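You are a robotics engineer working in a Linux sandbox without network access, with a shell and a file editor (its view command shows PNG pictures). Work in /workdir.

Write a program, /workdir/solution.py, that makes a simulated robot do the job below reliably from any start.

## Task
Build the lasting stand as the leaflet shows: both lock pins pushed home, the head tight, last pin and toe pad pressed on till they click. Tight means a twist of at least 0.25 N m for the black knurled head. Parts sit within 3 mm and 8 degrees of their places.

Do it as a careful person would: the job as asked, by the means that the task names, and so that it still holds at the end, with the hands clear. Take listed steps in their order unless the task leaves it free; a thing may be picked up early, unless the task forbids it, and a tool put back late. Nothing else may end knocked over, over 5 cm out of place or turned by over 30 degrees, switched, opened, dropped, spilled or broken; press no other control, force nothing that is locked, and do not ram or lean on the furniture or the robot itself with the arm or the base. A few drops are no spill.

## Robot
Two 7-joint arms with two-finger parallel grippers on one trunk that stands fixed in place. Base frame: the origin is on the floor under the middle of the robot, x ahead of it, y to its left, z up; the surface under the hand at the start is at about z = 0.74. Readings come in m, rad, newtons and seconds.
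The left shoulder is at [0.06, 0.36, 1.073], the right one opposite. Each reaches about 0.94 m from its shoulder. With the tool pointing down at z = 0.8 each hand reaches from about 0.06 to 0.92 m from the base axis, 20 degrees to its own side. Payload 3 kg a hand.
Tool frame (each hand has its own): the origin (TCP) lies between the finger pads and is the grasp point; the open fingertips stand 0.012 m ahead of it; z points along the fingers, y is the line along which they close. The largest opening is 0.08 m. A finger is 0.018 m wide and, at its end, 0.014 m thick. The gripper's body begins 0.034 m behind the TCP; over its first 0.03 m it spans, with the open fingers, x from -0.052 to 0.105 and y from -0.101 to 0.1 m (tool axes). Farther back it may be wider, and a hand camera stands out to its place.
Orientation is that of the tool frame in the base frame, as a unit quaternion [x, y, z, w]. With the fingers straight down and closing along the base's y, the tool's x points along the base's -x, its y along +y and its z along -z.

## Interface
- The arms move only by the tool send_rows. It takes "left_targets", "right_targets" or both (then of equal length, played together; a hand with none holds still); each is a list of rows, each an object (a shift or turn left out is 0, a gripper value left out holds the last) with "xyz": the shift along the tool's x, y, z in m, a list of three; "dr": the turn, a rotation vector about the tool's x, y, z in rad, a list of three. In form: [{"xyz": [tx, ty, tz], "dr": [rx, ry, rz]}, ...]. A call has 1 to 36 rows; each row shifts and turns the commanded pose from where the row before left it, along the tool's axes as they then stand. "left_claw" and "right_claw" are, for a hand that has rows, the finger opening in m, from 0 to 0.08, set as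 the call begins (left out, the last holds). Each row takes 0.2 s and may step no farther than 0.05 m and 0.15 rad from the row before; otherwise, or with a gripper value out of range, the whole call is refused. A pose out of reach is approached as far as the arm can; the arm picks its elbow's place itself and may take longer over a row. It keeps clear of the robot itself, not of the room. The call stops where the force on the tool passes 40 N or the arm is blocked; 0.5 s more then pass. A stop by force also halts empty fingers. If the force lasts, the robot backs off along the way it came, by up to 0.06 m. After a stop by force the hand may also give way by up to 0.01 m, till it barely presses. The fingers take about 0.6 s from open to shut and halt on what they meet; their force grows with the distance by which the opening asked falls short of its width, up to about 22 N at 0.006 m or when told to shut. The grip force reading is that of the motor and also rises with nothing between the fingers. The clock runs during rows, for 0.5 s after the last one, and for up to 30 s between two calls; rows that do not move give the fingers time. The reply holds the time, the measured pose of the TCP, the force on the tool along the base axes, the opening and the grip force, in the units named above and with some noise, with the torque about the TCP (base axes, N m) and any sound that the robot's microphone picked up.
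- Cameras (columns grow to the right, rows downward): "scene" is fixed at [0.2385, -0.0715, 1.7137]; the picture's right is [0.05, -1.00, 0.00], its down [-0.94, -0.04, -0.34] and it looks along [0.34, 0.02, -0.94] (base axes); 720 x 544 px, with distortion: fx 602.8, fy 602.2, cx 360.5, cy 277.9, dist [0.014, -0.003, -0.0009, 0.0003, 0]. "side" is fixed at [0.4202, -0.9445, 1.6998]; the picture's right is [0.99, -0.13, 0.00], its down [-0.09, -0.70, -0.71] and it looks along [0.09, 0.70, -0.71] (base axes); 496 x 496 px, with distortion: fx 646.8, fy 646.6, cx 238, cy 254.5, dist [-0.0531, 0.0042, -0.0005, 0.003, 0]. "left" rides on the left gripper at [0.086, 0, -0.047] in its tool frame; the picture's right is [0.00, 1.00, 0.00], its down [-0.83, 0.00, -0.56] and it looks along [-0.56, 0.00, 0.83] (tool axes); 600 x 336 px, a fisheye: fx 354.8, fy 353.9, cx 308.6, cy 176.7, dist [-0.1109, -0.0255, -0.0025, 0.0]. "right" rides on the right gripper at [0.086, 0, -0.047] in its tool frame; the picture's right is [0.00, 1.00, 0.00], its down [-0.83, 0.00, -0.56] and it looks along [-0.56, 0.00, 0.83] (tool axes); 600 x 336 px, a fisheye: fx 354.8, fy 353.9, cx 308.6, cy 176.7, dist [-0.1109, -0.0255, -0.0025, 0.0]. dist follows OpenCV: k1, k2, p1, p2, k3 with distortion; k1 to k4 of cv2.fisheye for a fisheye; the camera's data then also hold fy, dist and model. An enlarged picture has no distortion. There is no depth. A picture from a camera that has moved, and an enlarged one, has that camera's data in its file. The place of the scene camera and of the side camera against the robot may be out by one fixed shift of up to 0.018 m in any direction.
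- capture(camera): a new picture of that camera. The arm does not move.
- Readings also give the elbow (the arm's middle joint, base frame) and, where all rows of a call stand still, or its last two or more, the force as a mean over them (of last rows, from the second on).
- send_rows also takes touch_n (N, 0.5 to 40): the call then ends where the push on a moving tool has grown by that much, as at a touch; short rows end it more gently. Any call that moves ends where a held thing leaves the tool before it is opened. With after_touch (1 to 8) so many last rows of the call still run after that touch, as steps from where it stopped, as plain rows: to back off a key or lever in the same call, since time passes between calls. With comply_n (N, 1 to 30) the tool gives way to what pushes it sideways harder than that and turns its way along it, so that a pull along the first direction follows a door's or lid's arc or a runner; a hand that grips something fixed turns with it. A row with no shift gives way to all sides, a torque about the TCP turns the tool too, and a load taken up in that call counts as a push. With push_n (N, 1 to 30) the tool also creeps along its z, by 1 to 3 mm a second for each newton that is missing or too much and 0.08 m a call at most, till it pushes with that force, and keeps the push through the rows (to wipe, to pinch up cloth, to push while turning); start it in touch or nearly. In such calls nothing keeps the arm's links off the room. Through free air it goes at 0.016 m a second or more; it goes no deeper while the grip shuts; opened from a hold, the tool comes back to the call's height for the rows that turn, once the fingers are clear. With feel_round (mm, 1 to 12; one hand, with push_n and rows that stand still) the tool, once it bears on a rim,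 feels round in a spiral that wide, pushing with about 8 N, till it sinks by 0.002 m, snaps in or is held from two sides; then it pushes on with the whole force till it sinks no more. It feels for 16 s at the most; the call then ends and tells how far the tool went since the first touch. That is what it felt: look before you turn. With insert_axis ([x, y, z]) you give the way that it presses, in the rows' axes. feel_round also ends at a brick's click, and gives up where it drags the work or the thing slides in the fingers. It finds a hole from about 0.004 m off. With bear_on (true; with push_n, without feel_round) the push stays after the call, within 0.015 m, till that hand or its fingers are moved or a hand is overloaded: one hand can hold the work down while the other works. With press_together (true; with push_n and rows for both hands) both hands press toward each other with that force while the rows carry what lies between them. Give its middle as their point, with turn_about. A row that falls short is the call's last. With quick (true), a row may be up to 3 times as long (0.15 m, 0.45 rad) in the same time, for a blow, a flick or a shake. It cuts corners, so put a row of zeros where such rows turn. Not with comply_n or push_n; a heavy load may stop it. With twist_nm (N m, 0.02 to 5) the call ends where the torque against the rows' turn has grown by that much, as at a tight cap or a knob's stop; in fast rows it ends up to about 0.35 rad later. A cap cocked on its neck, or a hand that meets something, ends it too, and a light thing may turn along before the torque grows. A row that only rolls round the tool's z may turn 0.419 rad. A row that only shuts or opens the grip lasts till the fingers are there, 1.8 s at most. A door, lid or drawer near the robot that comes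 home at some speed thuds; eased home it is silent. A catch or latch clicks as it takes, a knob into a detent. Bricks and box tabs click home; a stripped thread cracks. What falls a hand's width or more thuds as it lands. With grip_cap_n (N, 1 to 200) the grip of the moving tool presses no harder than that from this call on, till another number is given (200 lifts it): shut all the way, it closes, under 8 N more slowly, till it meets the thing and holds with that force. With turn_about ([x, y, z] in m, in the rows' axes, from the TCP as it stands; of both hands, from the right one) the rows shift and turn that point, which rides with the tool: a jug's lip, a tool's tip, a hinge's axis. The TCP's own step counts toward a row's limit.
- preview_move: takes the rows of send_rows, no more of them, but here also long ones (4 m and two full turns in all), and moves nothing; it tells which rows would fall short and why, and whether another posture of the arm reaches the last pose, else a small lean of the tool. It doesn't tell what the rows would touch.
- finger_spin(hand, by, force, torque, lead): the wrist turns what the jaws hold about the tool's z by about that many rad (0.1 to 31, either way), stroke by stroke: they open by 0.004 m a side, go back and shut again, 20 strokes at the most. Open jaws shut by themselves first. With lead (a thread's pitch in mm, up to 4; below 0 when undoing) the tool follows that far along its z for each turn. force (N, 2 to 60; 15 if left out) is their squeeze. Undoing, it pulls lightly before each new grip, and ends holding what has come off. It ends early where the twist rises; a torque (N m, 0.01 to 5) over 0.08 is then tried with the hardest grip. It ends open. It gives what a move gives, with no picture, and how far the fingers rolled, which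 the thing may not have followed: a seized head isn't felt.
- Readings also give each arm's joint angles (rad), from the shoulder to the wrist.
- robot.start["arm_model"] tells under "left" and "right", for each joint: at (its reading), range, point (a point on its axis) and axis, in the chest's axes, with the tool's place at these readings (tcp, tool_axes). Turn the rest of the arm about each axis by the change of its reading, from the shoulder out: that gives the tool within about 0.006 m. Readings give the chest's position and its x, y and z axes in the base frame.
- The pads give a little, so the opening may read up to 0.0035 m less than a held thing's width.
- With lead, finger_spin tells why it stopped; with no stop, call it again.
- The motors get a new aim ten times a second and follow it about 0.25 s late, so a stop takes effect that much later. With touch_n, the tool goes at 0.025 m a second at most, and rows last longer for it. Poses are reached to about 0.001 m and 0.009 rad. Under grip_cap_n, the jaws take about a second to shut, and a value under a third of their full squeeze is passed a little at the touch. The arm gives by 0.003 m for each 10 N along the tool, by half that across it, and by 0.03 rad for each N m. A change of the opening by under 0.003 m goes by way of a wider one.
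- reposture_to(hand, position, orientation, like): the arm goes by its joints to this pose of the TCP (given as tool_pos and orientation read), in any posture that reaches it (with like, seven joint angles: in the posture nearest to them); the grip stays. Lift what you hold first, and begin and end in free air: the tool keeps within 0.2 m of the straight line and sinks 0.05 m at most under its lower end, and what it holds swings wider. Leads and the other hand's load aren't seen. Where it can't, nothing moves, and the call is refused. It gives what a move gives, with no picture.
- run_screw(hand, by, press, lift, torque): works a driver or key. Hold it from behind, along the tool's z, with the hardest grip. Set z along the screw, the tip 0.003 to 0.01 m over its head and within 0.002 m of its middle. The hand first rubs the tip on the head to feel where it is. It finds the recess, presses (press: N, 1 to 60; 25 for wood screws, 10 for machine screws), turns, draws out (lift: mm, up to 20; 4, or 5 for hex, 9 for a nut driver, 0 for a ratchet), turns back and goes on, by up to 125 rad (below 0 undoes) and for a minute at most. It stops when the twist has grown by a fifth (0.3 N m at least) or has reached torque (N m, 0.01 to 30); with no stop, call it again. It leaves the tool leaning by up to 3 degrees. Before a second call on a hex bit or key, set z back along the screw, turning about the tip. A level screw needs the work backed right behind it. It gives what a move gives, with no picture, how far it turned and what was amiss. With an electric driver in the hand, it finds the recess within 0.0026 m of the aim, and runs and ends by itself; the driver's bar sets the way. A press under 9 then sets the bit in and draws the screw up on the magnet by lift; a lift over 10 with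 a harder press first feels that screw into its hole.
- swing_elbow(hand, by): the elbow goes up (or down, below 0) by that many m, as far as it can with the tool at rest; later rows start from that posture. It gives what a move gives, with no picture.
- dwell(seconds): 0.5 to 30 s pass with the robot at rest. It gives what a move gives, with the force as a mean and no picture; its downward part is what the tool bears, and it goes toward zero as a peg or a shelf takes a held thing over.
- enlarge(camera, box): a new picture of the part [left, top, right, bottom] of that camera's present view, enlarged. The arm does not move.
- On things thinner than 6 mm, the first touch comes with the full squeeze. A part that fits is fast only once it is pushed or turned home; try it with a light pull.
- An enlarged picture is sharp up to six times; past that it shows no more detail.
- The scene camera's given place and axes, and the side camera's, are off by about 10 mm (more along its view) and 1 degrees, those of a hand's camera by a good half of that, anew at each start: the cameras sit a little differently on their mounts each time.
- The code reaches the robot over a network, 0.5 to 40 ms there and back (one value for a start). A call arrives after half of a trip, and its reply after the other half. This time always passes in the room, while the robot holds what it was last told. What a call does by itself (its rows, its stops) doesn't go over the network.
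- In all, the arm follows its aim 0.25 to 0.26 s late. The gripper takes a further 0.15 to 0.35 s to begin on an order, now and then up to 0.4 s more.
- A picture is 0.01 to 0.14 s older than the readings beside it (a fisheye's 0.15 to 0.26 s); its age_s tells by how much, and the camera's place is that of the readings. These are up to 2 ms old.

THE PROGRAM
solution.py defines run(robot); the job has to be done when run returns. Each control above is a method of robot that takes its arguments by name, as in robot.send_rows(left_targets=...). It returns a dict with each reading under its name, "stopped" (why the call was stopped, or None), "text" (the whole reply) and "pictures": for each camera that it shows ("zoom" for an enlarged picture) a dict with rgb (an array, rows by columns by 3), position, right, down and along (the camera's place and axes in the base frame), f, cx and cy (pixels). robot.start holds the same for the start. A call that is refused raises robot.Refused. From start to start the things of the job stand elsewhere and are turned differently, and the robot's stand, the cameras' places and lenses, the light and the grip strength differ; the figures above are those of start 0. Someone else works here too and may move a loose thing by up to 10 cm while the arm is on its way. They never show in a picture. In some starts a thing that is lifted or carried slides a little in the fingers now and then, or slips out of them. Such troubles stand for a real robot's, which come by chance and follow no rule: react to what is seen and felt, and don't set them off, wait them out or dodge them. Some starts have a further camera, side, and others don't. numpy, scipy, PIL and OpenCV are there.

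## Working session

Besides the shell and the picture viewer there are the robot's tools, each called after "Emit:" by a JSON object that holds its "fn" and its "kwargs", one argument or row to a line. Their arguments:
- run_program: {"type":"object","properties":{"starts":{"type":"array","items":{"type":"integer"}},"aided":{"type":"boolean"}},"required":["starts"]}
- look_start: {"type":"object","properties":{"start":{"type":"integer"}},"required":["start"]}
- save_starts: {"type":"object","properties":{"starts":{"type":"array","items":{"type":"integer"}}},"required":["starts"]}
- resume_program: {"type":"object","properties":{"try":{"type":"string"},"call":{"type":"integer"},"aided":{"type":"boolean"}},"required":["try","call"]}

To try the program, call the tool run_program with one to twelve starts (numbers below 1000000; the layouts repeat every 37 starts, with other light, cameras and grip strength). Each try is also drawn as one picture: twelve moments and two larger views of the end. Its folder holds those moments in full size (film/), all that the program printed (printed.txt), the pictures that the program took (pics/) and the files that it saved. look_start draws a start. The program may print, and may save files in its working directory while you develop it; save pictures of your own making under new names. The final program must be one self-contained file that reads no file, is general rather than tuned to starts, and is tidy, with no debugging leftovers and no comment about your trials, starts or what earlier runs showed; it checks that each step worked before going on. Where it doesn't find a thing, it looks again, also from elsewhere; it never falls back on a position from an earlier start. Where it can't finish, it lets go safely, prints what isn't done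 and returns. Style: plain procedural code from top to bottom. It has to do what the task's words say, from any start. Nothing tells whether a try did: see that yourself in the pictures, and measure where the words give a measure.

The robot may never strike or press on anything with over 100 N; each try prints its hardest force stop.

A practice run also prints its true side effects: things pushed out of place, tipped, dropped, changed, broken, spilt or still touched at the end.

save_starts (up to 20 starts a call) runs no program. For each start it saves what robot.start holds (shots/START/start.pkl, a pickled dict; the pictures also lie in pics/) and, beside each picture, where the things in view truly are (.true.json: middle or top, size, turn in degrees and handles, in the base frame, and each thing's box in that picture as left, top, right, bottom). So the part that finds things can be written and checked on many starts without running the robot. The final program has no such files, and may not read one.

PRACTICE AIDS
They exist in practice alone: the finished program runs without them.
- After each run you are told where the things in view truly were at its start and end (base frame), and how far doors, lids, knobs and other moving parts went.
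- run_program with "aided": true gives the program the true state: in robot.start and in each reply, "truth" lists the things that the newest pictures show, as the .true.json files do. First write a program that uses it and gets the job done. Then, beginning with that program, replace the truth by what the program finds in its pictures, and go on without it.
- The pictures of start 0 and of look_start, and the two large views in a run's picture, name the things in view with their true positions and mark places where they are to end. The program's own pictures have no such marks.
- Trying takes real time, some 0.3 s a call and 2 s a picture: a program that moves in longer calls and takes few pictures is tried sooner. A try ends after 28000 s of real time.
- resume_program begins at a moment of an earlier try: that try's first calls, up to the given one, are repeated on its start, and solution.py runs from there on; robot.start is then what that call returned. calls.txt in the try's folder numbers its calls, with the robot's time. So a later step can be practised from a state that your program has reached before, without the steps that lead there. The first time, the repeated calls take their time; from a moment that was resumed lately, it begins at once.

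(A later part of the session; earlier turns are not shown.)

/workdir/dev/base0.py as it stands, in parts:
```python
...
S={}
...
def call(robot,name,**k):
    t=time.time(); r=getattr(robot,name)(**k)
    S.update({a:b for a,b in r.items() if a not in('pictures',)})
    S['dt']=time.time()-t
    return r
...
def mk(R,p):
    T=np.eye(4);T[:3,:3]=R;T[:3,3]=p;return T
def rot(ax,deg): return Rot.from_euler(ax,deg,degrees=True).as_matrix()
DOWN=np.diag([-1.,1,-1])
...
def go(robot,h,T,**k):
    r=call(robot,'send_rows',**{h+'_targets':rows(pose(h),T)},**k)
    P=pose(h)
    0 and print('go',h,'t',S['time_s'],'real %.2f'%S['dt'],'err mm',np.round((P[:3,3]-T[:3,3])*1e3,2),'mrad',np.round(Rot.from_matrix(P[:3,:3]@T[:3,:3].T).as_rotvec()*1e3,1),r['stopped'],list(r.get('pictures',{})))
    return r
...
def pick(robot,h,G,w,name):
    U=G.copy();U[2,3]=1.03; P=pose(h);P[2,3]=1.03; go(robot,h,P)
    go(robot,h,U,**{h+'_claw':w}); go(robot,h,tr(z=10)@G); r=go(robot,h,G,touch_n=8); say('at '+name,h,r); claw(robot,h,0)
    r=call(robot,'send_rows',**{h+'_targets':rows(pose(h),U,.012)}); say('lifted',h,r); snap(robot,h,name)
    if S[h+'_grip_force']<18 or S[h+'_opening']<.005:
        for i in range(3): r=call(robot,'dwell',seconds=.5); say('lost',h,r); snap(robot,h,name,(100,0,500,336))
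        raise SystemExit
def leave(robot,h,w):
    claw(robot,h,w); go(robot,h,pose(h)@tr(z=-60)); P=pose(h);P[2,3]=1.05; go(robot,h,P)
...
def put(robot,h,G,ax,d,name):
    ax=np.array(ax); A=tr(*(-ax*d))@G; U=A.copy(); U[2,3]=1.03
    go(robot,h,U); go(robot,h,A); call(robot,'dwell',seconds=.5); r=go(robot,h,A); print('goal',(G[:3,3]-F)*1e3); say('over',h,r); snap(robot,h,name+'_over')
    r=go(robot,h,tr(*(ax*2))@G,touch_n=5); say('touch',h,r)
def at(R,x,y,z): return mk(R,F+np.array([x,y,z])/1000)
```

View /tmp/m.png

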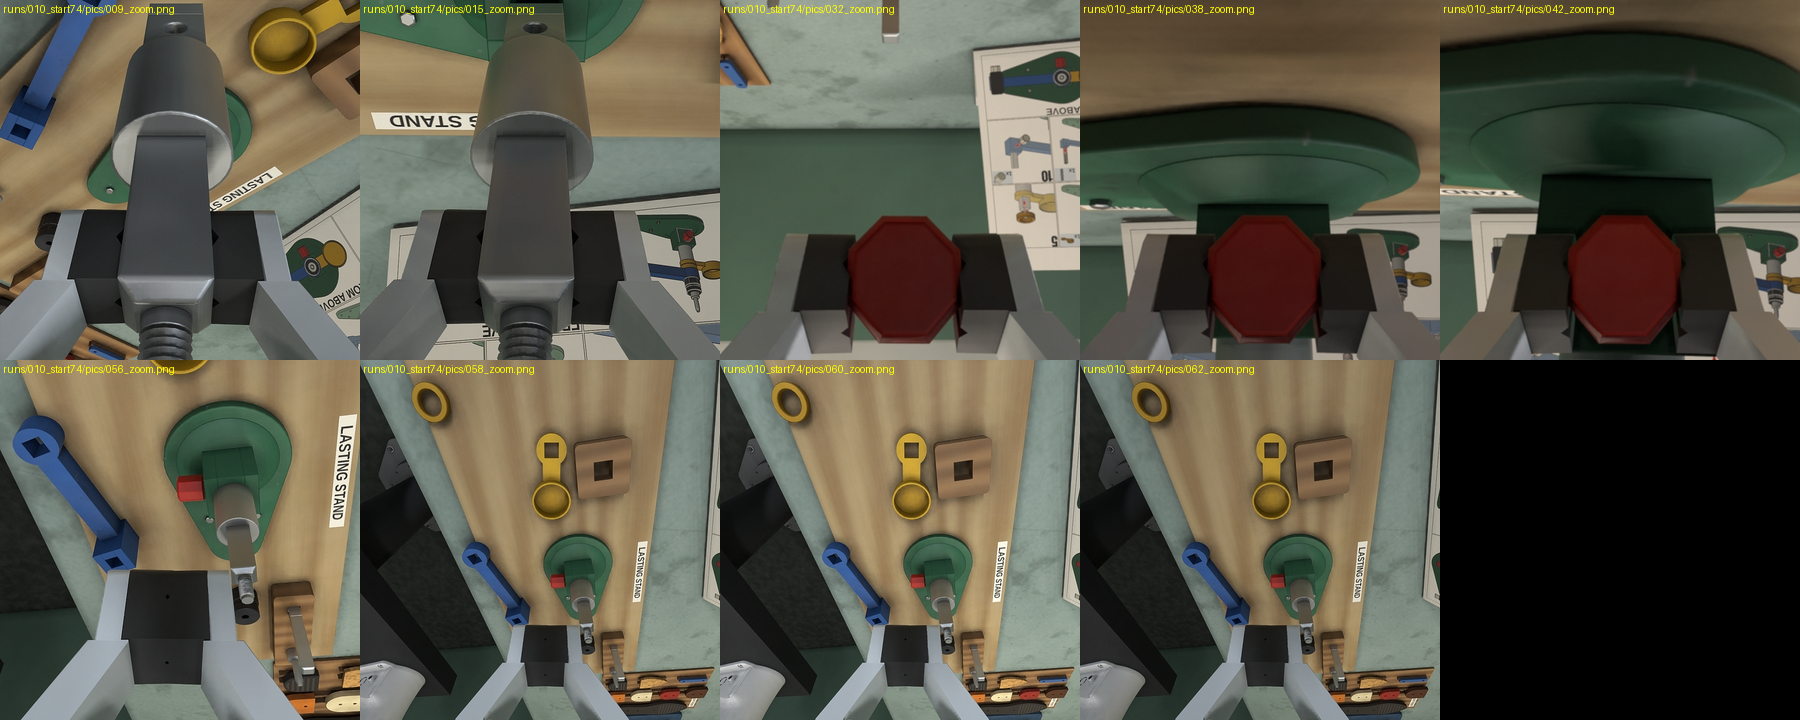

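```bash
cd /workdir && ls && ls dev runs && cat solution.py
```

```text
dev
pics
runs
shots
solution.py
start0
dev:
E0.pkl
ba.py
ba2.py
base0.py
e0.py
f1.py
f2.py
f3.py
g
geo0.pkl
hand0.pkl
held0.pkl
last.sh
mont.py
shapefit.py
src
truth.py

runs:
003_start6
004_start0
005_start0
006_start0
007_start0
008_start0
008_start37
009_start1
009_start3
009_start38
009_start74
010_start74
import time, pickle
import numpy as np
from scipy.spatial.transform import Rotation as Rot
S={}
np.set_printoptions(suppress=True)
def call(robot,name,**k):
    t=time.time(); r=getattr(robot,name)(**k)
    S.update({a:b for a,b in r.items() if a not in('pictures',)})
    S['dt']=time.time()-t
    return r
def pose(h):
    T=np.eye(4); T[:3,:3]=Rot.from_quat(S[h+'_orientation']).as_matrix(); T[:3,3]=S[h+'_tool_pos']; return T
def mk(R,p):
    T=np.eye(4);T[:3,:3]=R;T[:3,3]=p;return T
def rot(ax,deg): return Rot.from_euler(ax,deg,degrees=True).as_matrix()
DOWN=np.diag([-1.,1,-1])
def rows(A,B,dl=0.03,da=0.095):
    d=np.linalg.inv(A)@B; rv=Rot.from_matrix(d[:3,:3]).as_rotvec()
    n=int(max(1,np.ceil(np.linalg.norm(d[:3,3])/dl),np.ceil(np.linalg.norm(rv)/da)))+1
    s=(1-np.cos(np.linspace(0,np.pi,n+1)))/2
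    return [dict(xyz=(Rot.from_rotvec(rv*a).inv().apply(d[:3,3]*(b-a))).tolist(),dr=(rv*(b-a)).tolist()) for a,b in zip(s,s[1:])]
def go(robot,h,T,**k):
    r=call(robot,'send_rows',**{h+'_targets':rows(pose(h),T)},**k)
    P=pose(h)
    0 and print('go',h,'t',S['time_s'],'real %.2f'%S['dt'],'err mm',np.round((P[:3,3]-T[:3,3])*1e3,2),'mrad',np.round(Rot.from_matrix(P[:3,:3]@T[:3,:3].T).as_rotvec()*1e3,1),r['stopped'],list(r.get('pictures',{})))
    return r
CAMP=np.array([.086,0,-.047]); CAMR=np.array([[0,1,0],[-.8268,0,-.5625],[-.5625,0,.8268]]).T
def lookpose(p,dist,R):
    return mk(R,np.array(p)-R@CAMR[:,2]*dist-R@CAMP)
F=np.array([.625,.015,.754])
def tr(x=0,y=0,z=0): return mk(np.eye(3),np.array([x,y,z])/1000)
def say(t,h,r):
    extra=[l for l in r['text'].split('\n') if not l.startswith(('time_s','left_','right_','chest','left joints','right joints'))]
    print(t,S['time_s'],np.round((np.array(S[h+'_tool_pos'])-F)*1e3,1),'F',S[h+'_wrist_force'],'M',S[h+'_ft_torque'],'op',S[h+'_opening'],S[h+'_grip_force'],[e[:110] for e in extra])
shots=[]
def snap(robot,h,name,box=(178,170,438,336)):
    r=call(robot,'enlarge',camera=h,box=list(box))
    shots.append(dict(name=name,hand=h,tool=pose(h),pic=r['pictures']['zoom'],opening=S[h+'_opening']))
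    pickle.dump(shots,open('shots.pkl','wb'))
def claw(robot,h,w):
    r=call(robot,'send_rows',**{h+'_targets':[{}],h+'_claw':w}); say('claw',h,r)
def pick(robot,h,G,w,name):
    U=G.copy();U[2,3]=1.03; P=pose(h);P[2,3]=1.03; go(robot,h,P)
    go(robot,h,U,**{h+'_claw':w}); go(robot,h,tr(z=10)@G); r=go(robot,h,G,touch_n=8); say('at '+name,h,r); claw(robot,h,0)
    r=call(robot,'send_rows',**{h+'_targets':rows(pose(h),U,.012)}); say('lifted',h,r); snap(robot,h,name)
    if S[h+'_grip_force']<18 or S[h+'_opening']<.005:
        for i in range(3): r=call(robot,'dwell',seconds=.5); say('lost',h,r); snap(robot,h,name,(100,0,500,336))
        raise SystemExit
def leave(robot,h,w):
    claw(robot,h,w); go(robot,h,pose(h)@tr(z=-60)); P=pose(h);P[2,3]=1.05; go(robot,h,P)
def feel(robot,h,ax,n=10,mm=3):
    r=call(robot,'send_rows',**{h+'_targets':[{}]*5},push_n=n,feel_round=mm,insert_axis=(pose(h)[:3,:3].T@ax).tolist()); say('feel',h,r)
def put(robot,h,G,ax,d,name):
    ax=np.array(ax); A=tr(*(-ax*d))@G; U=A.copy(); U[2,3]=1.03
    go(robot,h,U); go(robot,h,A); call(robot,'dwell',seconds=.5); r=go(robot,h,A); print('goal',(G[:3,3]-F)*1e3); say('over',h,r); snap(robot,h,name+'_over')
    r=go(robot,h,tr(*(ax*2))@G,touch_n=5); say('touch',h,r)
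def at(R,x,y,z): return mk(R,F+np.array([x,y,z])/1000)
def run(robot):
    S.update(robot.start); D=[0,0,-1]
    h='left'
    pick(robot,h,mk(rot('z',-42.4)@DOWN,[.4671,.1462,.754+.113]),.04,'column')
    put(robot,h,at(DOWN,0,0,22+113),D,45,'column'); feel(robot,h,D); leave(robot,h,.04)
    go(robot,h,mk(DOWN,[.5,.35,1.05]))
    h='right'; R=rot('y',-28)@DOWN
    pick(robot,h,mk(R,[.52-.016,-.22,.765+.005]),.04,'red')
    put(robot,h,at(R,-23-16,0,46+5),[1,0,0],38,'red'); feel(robot,h,[1,0,0],5); snap(robot,h,'red_in'); leave(robot,h,.04)
    go(robot,h,mk(DOWN,[.5,-.35,1.05]))
    h='left'
    G=mk(rot('z',171.9),[.606,.2114,.754])@mk(rot('z',90)@DOWN,[0,.029,.014])
    pick(robot,h,G,.045,'holder')
    go(robot,h,at(DOWN,0,100,280))
    put(robot,h,at(rot('z',89.9)@DOWN,0,29,102+14),D,63,'holder'); feel(robot,h,D,5); leave(robot,h,.045)
    go(robot,h,at(rot('z',-60)@DOWN,0,100,280))
    pick(robot,h,mk(DOWN,[.472,.2822,.754+.014]),.06,'ring')
    put(robot,h,at(DOWN,0,0,112+14+4),D,50,'ring'); leave(robot,h,.05)
    G=mk(rot('z',16.3),[.453,.0634,.754])@mk(rot('z',-90)@DOWN,[0,-.075,.015])
    pick(robot,h,G,.045,'arm')
    put(robot,h,at(rot('z',-90)@DOWN,0,-75,124+15),D,41,'arm'); feel(robot,h,D,5); leave(robot,h,.045)
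    go(robot,h,mk(DOWN,[.5,.35,1.05]))
    call(robot,'capture',camera='scene')
```

```bash
cd /workdir && cat dev/e0.py && cat dev/f2.py && cat dev/truth.py dev/last.sh dev/mont.py
```

```text
import cv2, numpy as np
from scipy.spatial import ConvexHull, cKDTree
from scipy.spatial.transform import Rotation
X,Y,Z=np.eye(3)
def unit(v): return v/np.maximum(np.linalg.norm(v,axis=-1,keepdims=True),1e-12)
def pose(place=(0,0,0),turn=(0,0,0)):
    T=np.eye(4); turn=np.asarray(turn,float)
    T[:3,:3]=turn if turn.ndim==2 else cv2.Rodrigues(turn)[0]
    T[:3,3]=place; return T
inv=np.linalg.inv
def apply(T,p): return np.asarray(p)@T[:3,:3].T+T[:3,3]
def circle(r,z,at=(0,0),n=36):
    a=(np.arange(n)+.5)*2*np.pi/n
    return np.c_[at[0]+r*np.cos(a),at[1]+r*np.sin(a),np.full(n,z)]
def oblong(w,l,z,at=(0,0),r=0):
    a=np.linspace(0,np.pi/2,7 if r else 1)
    return np.array([[at[0]+sx*(w/2-r)+r*np.cos(b+k*np.pi/2),at[1]+sy*(l/2-r)+r*np.sin(b+k*np.pi/2),z] for k,(sx,sy) in enumerate([(1,1),(-1,1),(-1,-1),(1,-1)]) for b in a])
def square(w,z,at=(0,0)): return oblong(w,w,z,at)
def along_x(p): return p[:,[2,0,1]]
def model(solids,rims=(),step=1.5):
    hulls=[ConvexHull(np.vstack(s)) for s in solids]
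    planes=[np.unique(h.equations.round(6),axis=0) for h in hulls]
    segs=[]
    for k,h in enumerate(hulls):
        for i,(tri,nb) in enumerate(zip(h.simplices,h.neighbors)):
            for c,j in enumerate(nb):
                n1,n2=h.equations[i,:3],h.equations[j,:3]
                if j>i and n1@n2<.9999:
                    segs.append((h.points[tri[c-1]],h.points[tri[c-2]],n1,n2,n1@n2<.85,k))
    for o,n in rims:
        segs+=[(a,b,n,n,True,-1) for a,b in zip(o,np.roll(o,1,0))]
    rows=[]
    for a,b,n1,n2,sharp,k in segs:
        L=np.linalg.norm(b-a); n=int(np.ceil(L/step))
        rows+=[np.r_[a+(b-a)*(i+.5)/n,(b-a)/L,n1,n2,sharp,L/n,k] for i in range(n)]
    rows=np.array(rows)
    for k,pl in enumerate(planes):
        rows=rows[(rows[:,14]==k)|(rows[:,14]<0)|((rows[:,:3]@pl[:,:3].T+pl[:,3]).max(1)>.01)]
    return dict(p=rows[:,:3]/1000,d=rows[:,3:6],n1=rows[:,6:9],n2=rows[:,9:12],sharp=rows[:,12]>0,w=rows[:,13],planes=[pl*[1,1,1,.001] for pl in planes],corners=[h.points[h.vertices]/1000 for h in hulls])
def hidden(p,eye,planes):
    out=np.zeros(len(p),bool)
    for pl in planes:
        a=p@pl[:,:3].T+pl[:,3]+1e-4; b=pl[:,:3]@eye+pl[:,3]+1e-4
        t=a/(a-b+1e-15)
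        out|=np.where(a>b,t,0).max(1).clip(0)<np.where(a<=b,t,1).min(1).clip(None,1)
    return out
def visible(m,eye):
    v=eye-m['p']; f1=(v*m['n1']).sum(1)>0; f2=(v*m['n2']).sum(1)>0
    i=np.flatnonzero((f1!=f2)|(f1&m['sharp']))
    return i[~hidden(m['p'][i],eye,m['planes'])]
def edgels(rgb,low=.012):
    im=cv2.GaussianBlur(np.log(rgb.astype(np.float32)+25),(0,0),1.0)
    gx=cv2.Scharr(im,-1,1,0,scale=1/32); gy=cv2.Scharr(im,-1,0,1,scale=1/32)
    a,b,c=(gx*gx).mean(2),(gx*gy).mean(2),(gy*gy).mean(2)
    mag=np.sqrt(a+c); a,b,c=[cv2.GaussianBlur(q,(0,0),1.0) for q in(a,b,c)]
    ang=.5*np.arctan2(2*b,a-c); nx,ny=np.cos(ang),np.sin(ang)
    v,u=np.indices(mag.shape,np.float32)
    f=lambda k:cv2.remap(mag,u+k*nx,v+k*ny,cv2.INTER_LINEAR,borderValue=1)
    m0,m1=f(-1),f(1)
    ok=(mag>m0)&(mag>=m1)&(mag-np.minimum(f(-3),f(3))>low)
    t=.5*(m0-m1)[ok]/(m0+m1-2*mag)[ok]; n=np.c_[nx[ok],ny[ok]]
    return np.c_[u[ok],v[ok]]+t[:,None]*n,n,mag[ok]
def key(uv,n,lam=6): return np.c_[uv,lam*(n[:,0]**2-n[:,1]**2),lam*2*n[:,0]*n[:,1]]
def mkview(pic):
    R=np.c_[pic['right'],pic['down'],pic['along']]; R=Rotation.from_matrix(R).as_matrix()
    uv,n,g=edgels(pic['rgb'])
    return dict(T=pose(pic['position'],R),f=pic['f'],c=np.array([pic['cx'],pic['cy']]),rgb=pic['rgb'],uv=uv,n=n,g=g,tree=cKDTree(key(uv,n)))
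def proj(v,pc): return pc[...,:2]/pc[...,2:]*v['f']+v['c']
def match(v,m,C):
    i=visible(m,inv(C)[:3,3]); pc=apply(C,m['p'][i]); uv=proj(v,pc)
    H,W=v['rgb'].shape[:2]
    ok=(uv>3).all(1)&(uv<[W-4,H-4]).all(1)&(pc[:,2]>0.01); i,pc,uv=i[ok],pc[ok],uv[ok]
    d=unit(proj(v,pc+1e-4*m['d'][i]@C[:3,:3].T)-uv); n=np.c_[-d[:,1],d[:,0]]
    dist,j=v['tree'].query(key(uv,n))
    return i,uv,n,v['uv'][j],dist
def draw(v,m,C,im=None,s=1):
    im=cv2.resize(v['rgb'],None,fx=s,fy=s,interpolation=cv2.INTER_CUBIC) if im is None else im
    i,uv,n,e,dist=match(v,m,C)
    for p,q,d in zip(uv,n,np.abs(((uv-e)*n).sum(1))+(dist>3)*3):
        c=(0,255,0) if d<1 else (255,0,255)
        cv2.circle(im,tuple(np.round(((p+.5)*s-.5)*16).astype(int)),10,c,-1,cv2.LINE_AA,4)
    return im
def sheet(ims,out,cols=4,scale=1):
    h=max(i.shape[0] for i in ims);w=max(i.shape[1] for i in ims)
    W=np.zeros((h*((len(ims)+cols-1)//cols),w*cols,3),np.uint8)
    for k,i in enumerate(ims): W[h*(k//cols):h*(k//cols)+i.shape[0],w*(k%cols):w*(k%cols)+i.shape[1]]=i
    cv2.imwrite(out,cv2.resize(W[...,::-1],None,fx=scale,fy=scale,interpolation=cv2.INTER_AREA))
from shapefit import *
V=load('geo0.pkl'); E=pickle.load(open('E0.pkl','rb'))
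import inspect
def go(f,T,ks,dof=[1,1,0,0,0,1]):
    par={k:v.default for k,v in inspect.signature(f).parameters.items()}; print(f.__name__,end=' ')
    return shapefit(f,par,T,[V[k] for k in ks],E,dof=dof,freeze=1,sig=(12,10,8,6,5,4,3,2,1.5,1,1,1))[2]
M=lambda s,r=():model(s,r,1.37)
def column(w=22,z1=40,R=17,z2=80,w2=18,z3=120,w3=14,z4=123,r=5,r2=4,hz=24,hr=4.5):
    return M([[square(w,0),square(w,z1+1)],[circle(R,z1),circle(R,z2)],[square(w2,z2-1),square(w2,z3),square(w3,z4)],[circle(r,z4-1),circle(r,136),circle(r2,138)]],[(along_x(circle(hr,s*w/2,(0,hz))),s*X) for s in(1,-1)]+[(square(w2+.1,z2),Z)])
def holder(R=20,h=10,w=24,L=66,Rc=28,H=22,Ri=25,wi=19):
    return M([[circle(R,0),circle(R,h)],[oblong(w,40,0,(0,30)),oblong(w,40,h,(0,30))],[circle(Rc,0,(0,L)),circle(Rc,H,(0,L))]],[(square(wi,h),Z),(circle(Ri,H,(0,L)),Z)])
def ring(R=20,h=11,R2=19,Ri=14):
    return M([[circle(R2,0),circle(R,12-h),circle(R,h),circle(R2,12)]],[(circle(Ri,12),Z)])
def arm(R=21,h=22,w=20,L=150,a=36,b=34,H=42,wi=19,ws=15,hz=27,hr=3.5,zb=0):
    return M([[circle(R,0),circle(R,h)],[oblong(w,140,zb,(0,-75)),oblong(w,140,h,(0,-75))],[oblong(a,b,0,(0,-L)),oblong(a,b,H,(0,-L))]],[(square(wi,h),Z),(square(ws,H,(0,-L)),Z),(along_x(circle(hr,-a/2,(-L,hz))),-X)])
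def red(R=11.9,k=24,r=4,z1=30,L=33,r2=2.5,c=1,c2=1.5):
    return M([[along_x(circle(q,z,n=8)) for q,z in[(R-c2,-k),(R,c2-k),(R,-c),(R-c,0)]],[along_x(circle(q,z)) for q,z in[(r,-1),(r,z1),(r2,57-k)]]])
def white(R=11.9,k=24,r=3,z1=20,L=23,r2=1.5,c=1,c2=1.5):
    return M([[along_x(circle(q,z,n=8)) for q,z in[(R-c2,-k),(R,c2-k),(R,-c),(R-c,0)]],[along_x(circle(q,z)) for q,z in[(r,-1),(r,z1),(r2,47-k)]]])
def head(R=19,h=18,R2=18,z2=31,R3=17,ri=5):
    return M([[circle(R,0),circle(R,h)],[circle(R2,h-1),circle(R2,z2),circle(R3,32)]],[(circle(ri,32),Z)])
def pad(w=30,l=56,r=6,h=17,c=1):
    return M([[oblong(w,l,0,r=r),oblong(w,l,h,r=r),oblong(w-2*c,l-2*c,18,r=r-c)]])
def post(w=14,z=93,w2=11,H=95,hz=21,hr=3.5):
    return M([[square(w,20),square(w,z),square(w2,H)]],[(along_x(circle(hr,s*w/2,(0,hz))),s*X) for s in(1,-1)])
def last(R=10,z0=9,z1=20,r=5,z2=47,r2=3,H=54):
    return M([[circle(R,z0),circle(R,z1)],[circle(r,z1-1),circle(r,z2),circle(r2,H)]])
def rack(w=50,l=150,h=20,r=5):
    return M([[oblong(w,l,0,r=r),oblong(w,l,h,r=r)]])
def block(w=70,l=70,h=25,r=8,wi=24):
    return M([[oblong(w,l,0,r=r),oblong(w,l,h,r=r)]],[(square(wi,h),Z)])
I=[]
I+=go(column,pose([.467,.146,.754],rz(138)),range(20,25))[1:5:3]
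I+=go(holder,pose([.601,.175,.754],rz(172))@pose([0,-.037,0]),range(11,16))[1:2]
I+=go(ring,pose([.472,.282,.754]),range(16,20))[1:2]
I+=go(arm,pose([.474,-.007,.754],rz(16))@pose([0,.073,0]),range(25,30))[0:4:3]
I+=go(red,pose([.525-.0045,-.22,.765]),range(37,42))[0:1]
I+=go(white,pose([.52+.0005,-.29,.765]),range(42,46))[1:2]
I+=go(head,pose([.628,-.218,.754]),range(46,50))[1:2]
I+=go(pad,pose([.55,-.376,.754],rz(124)),range(50,54))[0:1]
I+=go(post,pose([.69,-.23,.754]),range(54,58))[3:4]
I+=go(last,pose([.69,-.33,.765]),range(58,62))[1:2]
I+=go(rack,pose([.69,-.28,.754]),[54,55,57,59,61,62,63,64,65])[5:9:3]
I+=go(block,pose([.665,.17,.754]),range(11,16))[:2]
sheet(I,'/tmp/m.png',4,.8)
import pickle,json,glob
import numpy as np
def things(i):
    T={}
    for f in glob.glob(f'/workdir/shots/{i}/pics/*.true.json'):
        for t in json.load(open(f))['things']: T[t['name']]=t
    return T
if __name__=='__main__':
    A=[things(i) for i in range(40)]
    names=sorted(set(n for T in A for n in T))
    print(names)
    for n in ['stand kit board','green cast foot','steel column','blue toe arm','yellow tack holder']:
        print(n)
        for i,T in enumerate(A):
            if n in T:
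                t=T[n]; print(i,t['centre'],t['size'] if i==0 else '',t['yaw'],t['tilt'],t['foot_top_z'],{k:v for k,v in t.items() if k not in('name','centre','size','yaw','tilt','foot_top_z','box')} or '')
cd /workdir; d=$(ls -d runs/* | tail -1); echo $d; tail -1 $d/calls.txt; head -${1:-0} $d/printed.txt | cut -c1-330; python3 dev/mont.py /tmp/m.png 5 0.6 $(ls $d/pics/*.png | grep -v 000_)
import sys
from PIL import Image, ImageDraw
def mont(files,out,cols=3,scale=1.0):
    ims=[Image.open(f).convert('RGB') for f in files]
    ims=[i.resize((int(i.width*scale),int(i.height*scale)),Image.LANCZOS) for i in ims]
    w=max(i.width for i in ims);h=max(i.height for i in ims)
    rows=(len(ims)+cols-1)//cols
    W=Image.new('RGB',(w*cols,h*rows))
    d=ImageDraw.Draw(W)
    for k,i in enumerate(ims):
        W.paste(i,(w*(k%cols),h*(k//cols)))
        d.text((w*(k%cols)+3,h*(k//cols)+3),files[k][-40:],fill=(255,255,0))
    W.save(out)
if __name__=='__main__':
    mont(sys.argv[4:],sys.argv[1],int(sys.argv[2]),float(sys.argv[3]))
```

View /workdir/start0/pics/000_scene.png

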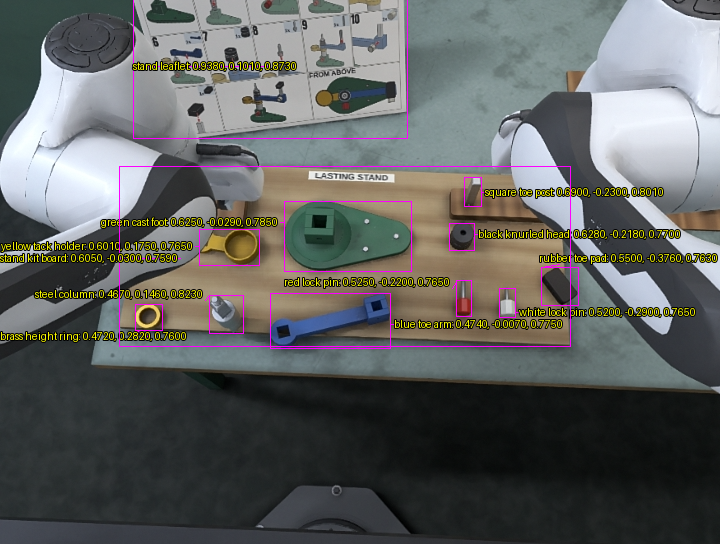

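```bash
cd /workdir && cat runs/010_start74/calls.txt | cut -c1-150 | head -70; cat runs/010_start74/printed.txt | cut -c1-250; ls runs/010_start74 runs/010_start74/pics
```

```text
1 1.2 s send_rows
2 3.5 s send_rows
3 5.4 s send_rows
4 6.3 s send_rows
5 7.5 s send_rows
6 11.0 s send_rows
7 11.0 s enlarge
8 13.4 s send_rows
9 14.9 s send_rows
10 15.9 s dwell
11 16.8 s send_rows
12 16.8 s enlarge
13 19.2 s send_rows
14 26.9 s send_rows
15 28.3 s send_rows
16 29.6 s send_rows
17 31.1 s send_rows
18 34.3 s send_rows
19 35.2 s send_rows
20 37.1 s send_rows
21 40.0 s send_rows
22 40.9 s send_rows
23 41.8 s send_rows
24 46.9 s send_rows
25 46.9 s enlarge
26 49.5 s send_rows
27 51.8 s send_rows
28 52.8 s dwell
29 53.8 s send_rows
30 53.8 s enlarge
31 56.2 s send_rows
32 66.7 s send_rows
33 66.7 s enlarge
34 67.8 s send_rows
35 69.0 s send_rows
36 71.1 s send_rows
37 74.4 s send_rows
38 75.3 s send_rows
39 79.9 s send_rows
40 82.4 s send_rows
41 83.3 s send_rows
42 84.5 s send_rows
43 89.4 s send_rows
44 89.4 s enlarge
45 90.4 s dwell
46 90.5 s enlarge
47 91.5 s dwell
48 91.5 s enlarge
49 92.5 s dwell
50 92.5 s enlarge
at column 6.3 [-157.6  130.9  112.5] F [0.0, 0.0, 0.3] M [-0.05, 0.02, -0.02] op 0.04 0.0 []
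claw 7.5 [-157.7  131.   112.5] F [0.0, -1.1, -0.3] M [0.0, 0.0, 0.0] op 0.0181 36.6 []
lifted 11.0 [-158.1  130.7  276.1] F [-0.2, -0.4, -4.4] M [0.0, 0.03, -0.03] op 0.0181 36.4 []
goal [  0.   0. 135.]
over 16.8 [  0.3   0.1 179.5] F [-0.2, 0.5, -4.9] M [0.0, 0.0, 0.0] op 0.0181 36.9 []
touch 19.2 [ -0.1  -0.2 134.7] F [0.5, 0.5, -4.1] M [0.02, 0.04, 0.0] op 0.0181 36.7 []
feel 26.9 [  2.2   1.  135.2] F [-1.4, -1.1, -0.8] M [-0.03, -0.1, -0.07] op 0.0181 36.8 ['the left tool went since the first touch: [0.0023, 0.001, 0.0003]', 'stopped in row 5 (left hand): it sank and bears again, or is held from two sides; the comm
claw 28.3 [  2.3   1.2 135.4] F [-0.7, 0.7, 0.1] M [0.0, 0.02, 0.0] op 0.04 0.1 []
at red 40.9 [-120.7 -235.6   16.4] F [0.3, 0.0, -0.2] M [0.0, 0.02, 0.01] op 0.0402 0.0 []
claw 41.8 [-120.9 -235.7   16.1] F [-0.1, -0.4, 0.7] M [0.0, -0.04, 0.0] op 0.0213 37.0 []
lifted 46.9 [-120.2 -236.9  276. ] F [0.5, 0.2, 0.3] M [-0.01, 0.02, 0.02] op 0.0213 37.2 []
goal [-39.   0.  51.]
over 53.8 [-77.1   0.1  51.1] F [1.5, -0.5, -0.2] M [0.01, -0.01, 0.02] op 0.0213 36.7 []
touch 56.2 [-38.9  -0.2  51.4] F [0.2, 0.4, 0.0] M [-0.02, -0.03, 0.01] op 0.0213 37.0 ['stopped in row 3 (right hand): the force on the tool changed by as much as was asked; the commanded pose now l']
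feel 66.7 [-38.7   0.2  51.8] F [-1.7, 0.5, -0.6] M [-0.02, 0.03, 0.0] op 0.0213 37.1 ['the right tool went since the first touch: [0.0002, 0.0004, 0.0005]', 'stopped in row 5 (right hand): it sank and bears again, or is held from two sides; the comm
claw 67.8 [-38.7   0.3  51.9] F [-1.5, 0.1, 0.3] M [0.02, -0.01, 0.0] op 0.0402 0.0 []
at holder 83.3 [-21.2 168.7  35.6] F [-4.7, 1.7, 5.7] M [0.05, -0.14, 0.07] op 0.0444 0.0 ['stops so far: 1, the hardest at 47 N', 'stopped in row 1 (left hand): the force on the tool passed its limit at 47 N (the readings are from after the ']
claw 84.5 [-21.3 167.8  35.1] F [1.0, -0.2, -0.3] M [0.03, -0.04, -0.04] op 0.0 20.6 ['stops so far: 1, the hardest at 47 N']
lifted 89.4 [-23.  168.  275.9] F [-0.8, 1.0, 0.4] M [-0.02, 0.0, -0.02] op 0.0 20.8 ['stops so far: 1, the hardest at 47 N']
lost 90.4 [-23.  167.9 275.7] F [0.0, 0.0, -0.7] M [0.0, 0.01, -0.01] op 0.0 20.2 ['stops so far: 1, the hardest at 47 N']
lost 91.5 [-23.  167.9 275.7] F [-0.5, 1.0, 0.1] M [-0.01, -0.02, -0.01] op 0.0 21.0 ['stops so far: 1, the hardest at 47 N']
lost 92.5 [-23.  167.9 275.7] F [0.8, 0.2, 1.1] M [-0.01, 0.01, 0.02] op 0.0 20.6 ['stops so far: 1, the hardest at 47 N']
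runs/010_start74:
calls.txt
film
film.png
pics
printed.txt
shots.pkl
solution.py

runs/010_start74/pics:
000_left.json
000_left.png
000_right.json
000_right.png
000_scene.json
000_scene.png
000_side.json
000_side.png
009_zoom.json
009_zoom.png
015_zoom.json
015_zoom.png
032_zoom.json
032_zoom.png
038_zoom.json
038_zoom.png
042_zoom.json
042_zoom.png
056_zoom.json
056_zoom.png
058_zoom.json
058_zoom.png
060_zoom.json
060_zoom.png
062_zoom.json
062_zoom.png
```

```bash
cd /workdir && tail -5 dev/base0.py && cp dev/base0.py solution.py && cat >> solution.py <<'EOF'
def run(robot):
    S.update(robot.start); D=[0,0,-1]
    h='left'
    G=mk(rot('z',171.9),[.606,.2114,.754])@mk(rot('z',-180)@DOWN,[0,.066,.018])
    G=mk(rot('z',171.9),[.606,.2114,.754])@mk(rot('z',-180)@DOWN,[0,.066+.0265,.019])
    pick(robot,h,G,.02,'holder')
    go(robot,h,at(rot('z',-90)@DOWN,0,100,280))
    put(robot,h,at(rot('z',-179.9)@DOWN,0,92.5,102+19),D,63,'holder'); leave(robot,h,.02)
    go(robot,h,at(rot('z',-90)@DOWN,0,100,280))
    pick(robot,h,mk(DOWN,[.472,.2822,.754+.017]),.06,'ring')
    put(robot,h,at(DOWN,0,0,112+17),D,50,'ring'); leave(robot,h,.05)
    G=mk(rot('z',16.3),[.453,.0634,.754])@mk(rot('z',-90)@DOWN,[0,-.075,.015])
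    pick(robot,h,G,.045,'arm')
    put(robot,h,at(rot('z',-90)@DOWN,0,-75,124+15),D,41,'arm'); leave(robot,h,.045)
    go(robot,h,mk(DOWN,[.5,.35,1.05]))
    call(robot,'capture',camera='scene')
EOF
sed -i "s/S\[h+'_opening'\]<.005/S[h+'_opening']<.001/" solution.py dev/base0.py
```

```text
def put(robot,h,G,ax,d,name):
    ax=np.array(ax); A=tr(*(-ax*d))@G; U=A.copy(); U[2,3]=1.03
    go(robot,h,U); go(robot,h,A); call(robot,'dwell',seconds=.5); r=go(robot,h,A); print('goal',(G[:3,3]-F)*1e3); say('over',h,r); snap(robot,h,name+'_over')
    r=go(robot,h,tr(*(ax*2))@G,touch_n=5); say('touch',h,r)
def at(R,x,y,z): return mk(R,F+np.array([x,y,z])/1000)
```

Emit:
{"fn": "resume_program", "kwargs": {
  "try": "010_start74",
  "call": 36,
  "aided": true
}}

```text
start 74: the program ran to its end; ended at 153 s after 47 calls; force stops 6, the hardest at 60 N; side effects: none; picture: runs/011_start74/film.png
truly, at the start (base frame, m): steel column middle [0.467, 0.146, 0.823], turned 48.0 degrees; red lock pin middle [0.525, -0.22, 0.765], turned -90.0 degrees; yellow tack holder middle [0.601, 0.175, 0.765], turned 82.0 degrees; brass height ring middle [0.472, 0.282, 0.76], turned -149.0 degrees; blue toe arm middle [0.474, -0.007, 0.775], turned -74.0 degrees; square toe post middle [0.69, -0.23, 0.801], turned -90.0 degrees; white lock pin middle [0.52, -0.29, 0.765], turned -90.0 degrees; black knurled head middle [0.628, -0.218, 0.77], turned -131.0 degrees; steel last pin middle [0.69, -0.33, 0.792], turned -90.0 degrees; rubber toe pad middle [0.55, -0.376, 0.763], turned 124.0 degrees; green cast foot middle [0.625, -0.029, 0.785], turned -90.0 degrees; stand kit board middle [0.605, -0.03, 0.759], turned -90.0 degrees; black heel top piece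 middle [0.708, -0.457, 0.759], turned 0.0 degrees; stand leaflet middle [0.938, 0.101, 0.873], turned -79.0 degrees
truly, at the end (base frame, m): steel column middle [0.625, 0.015, 0.845], turned 90.0 degrees; red lock pin middle [0.606, 0.015, 0.799], turned -91.0 degrees; yellow tack holder middle [0.687, 0.071, 0.765], turned -67.0 degrees; brass height ring middle [0.574, 0.128, 0.76], turned -152.0 degrees; blue toe arm middle [0.474, -0.007, 0.775], turned -74.0 degrees; square toe post middle [0.69, -0.23, 0.801], turned -90.0 degrees; white lock pin middle [0.52, -0.29, 0.765], turned -90.0 degrees; black knurled head middle [0.628, -0.218, 0.77], turned -131.0 degrees; steel last pin middle [0.69, -0.33, 0.792], turned -90.0 degrees; rubber toe pad middle [0.55, -0.376, 0.763], turned 124.0 degrees; green cast foot middle [0.625, -0.029, 0.785], turned -90.0 degrees; stand kit board middle [0.605, -0.03, 0.759], turned -90.0 degrees; stand leaflet middle [0.938, 0.101, 0.873], turned -79.0 degrees
.1] F [1.5, 1.9, 1.4] M [-0.16, 0.01, 0.1] op 0.004 36.8 ['stops so far: 2, the hardest at 60 N', 'stopped in row 2 (left hand): the force on the tool changed by as much as was asked; the commanded pose now li']
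claw 104.4 [ -1.6  94.9 160.8] F [0.1, 0.3, -0.2] M [0.03, 0.01, 0.0] op 0.0201 0.0 ['stops so far: 2, the hardest at 60 N']
at ring 117.9 [-153.2  267.3   17.5] F [-0.2, 0.0, -1.0] M [0.01, -0.01, 0.02] op 0.06 0.0 ['stops so far: 2, the hardest at 60 N']
claw 119.5 [-153.3  267.2   17.3] F [-0.5, 0.1, 0.0] M [0.0, -0.02, 0.02] op 0.0394 36.9 ['stops so far: 2, the hardest at 60 N']
lifted 124.7 [-153.6  266.2  275.5] F [-1.0, -0.6, -0.2] M [0.01, -0.03, 0.0] op 0.0394 37.3 ['stops so far: 2, the hardest at 60 N']
goal [  0.   0. 129.]
over 130.3 [-52.7 115.6 249.3] F [0.1, 1.2, -0.6] M [-0.03, 0.01, -0.02] op 0.0394 37.0 ['left hand out of reach, approached as far as the arm can: row 4 (row 4: the arm would meet the other arm; shor', 'stops so far: 5, the hardest at 60 N', 'stopped in row 4 (left hand): the force on the tool passed its limit at 40 N (the readings are from after the ']
touch 131.2 [-52.  115.4 248.3] F [1.2, 1.0, -1.4] M [-0.02, -0.03, 0.05] op 0.0394 36.9 ['stops so far: 5, the hardest at 60 N', 'stopped in row 1 (left hand): the force on the tool changed by as much as was asked; the commanded pose now li']
claw 132.3 [-52.  115.4 248.2] F [0.5, 1.1, -0.4] M [-0.02, 0.01, -0.01] op 0.0502 0.1 ['heard: thud', 'stops so far: 5, the hardest at 60 N']
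at arm 147.5 [-141.8   -9.1   78.2] F [-0.2, 0.4, 0.0] M [0.01, -0.01, -0.01] op 0.0451 0.1 ['left hand out of reach, approached as far as the arm can: row 7 (row 7: the arm would meet the other arm; shor', 'stops so far: 6, the hardest at 60 N']
claw 148.8 [-141.8   -9.1   78.2] F [-0.5, -0.4, -0.5] M [0.01, -0.01, -0.01] op 0.0 28.6 ['stops so far: 6, the hardest at 60 N']
lifted 149.7 [-142.3   -9.2   79.7] F [1.1, -0.7, 0.3] M [0.03, -0.01, 0.01] op 0.0 29.0 ['left hand out of reach, approached as far as the arm can: row 2 (row 2: the arm would meet the other arm; shor', 'stops so far: 6, the hardest at 60 N']
lost 150.8 [-142.3   -9.2   79.7] F [0.6, -0.6, 0.3] M [0.0, 0.0, 0.02] op 0.0 28.8 ['stops so far: 6, the hardest at 60 N']
lost 151.8 [-142.3   -9.2   79.7] F [0.4, 0.2, 0.1] M [-0.01, 0.0, 0.0] op 0.0 28.9 ['stops so far: 6, the hardest at 60 N']
lost 152.9 [-142.3   -9.2   79.7] F [0.2, -1.0, 0.2] M [-0.01, -0.03, 0.03] op 0.0 28.9 ['stops so far: 6, the hardest at 60 N']
```

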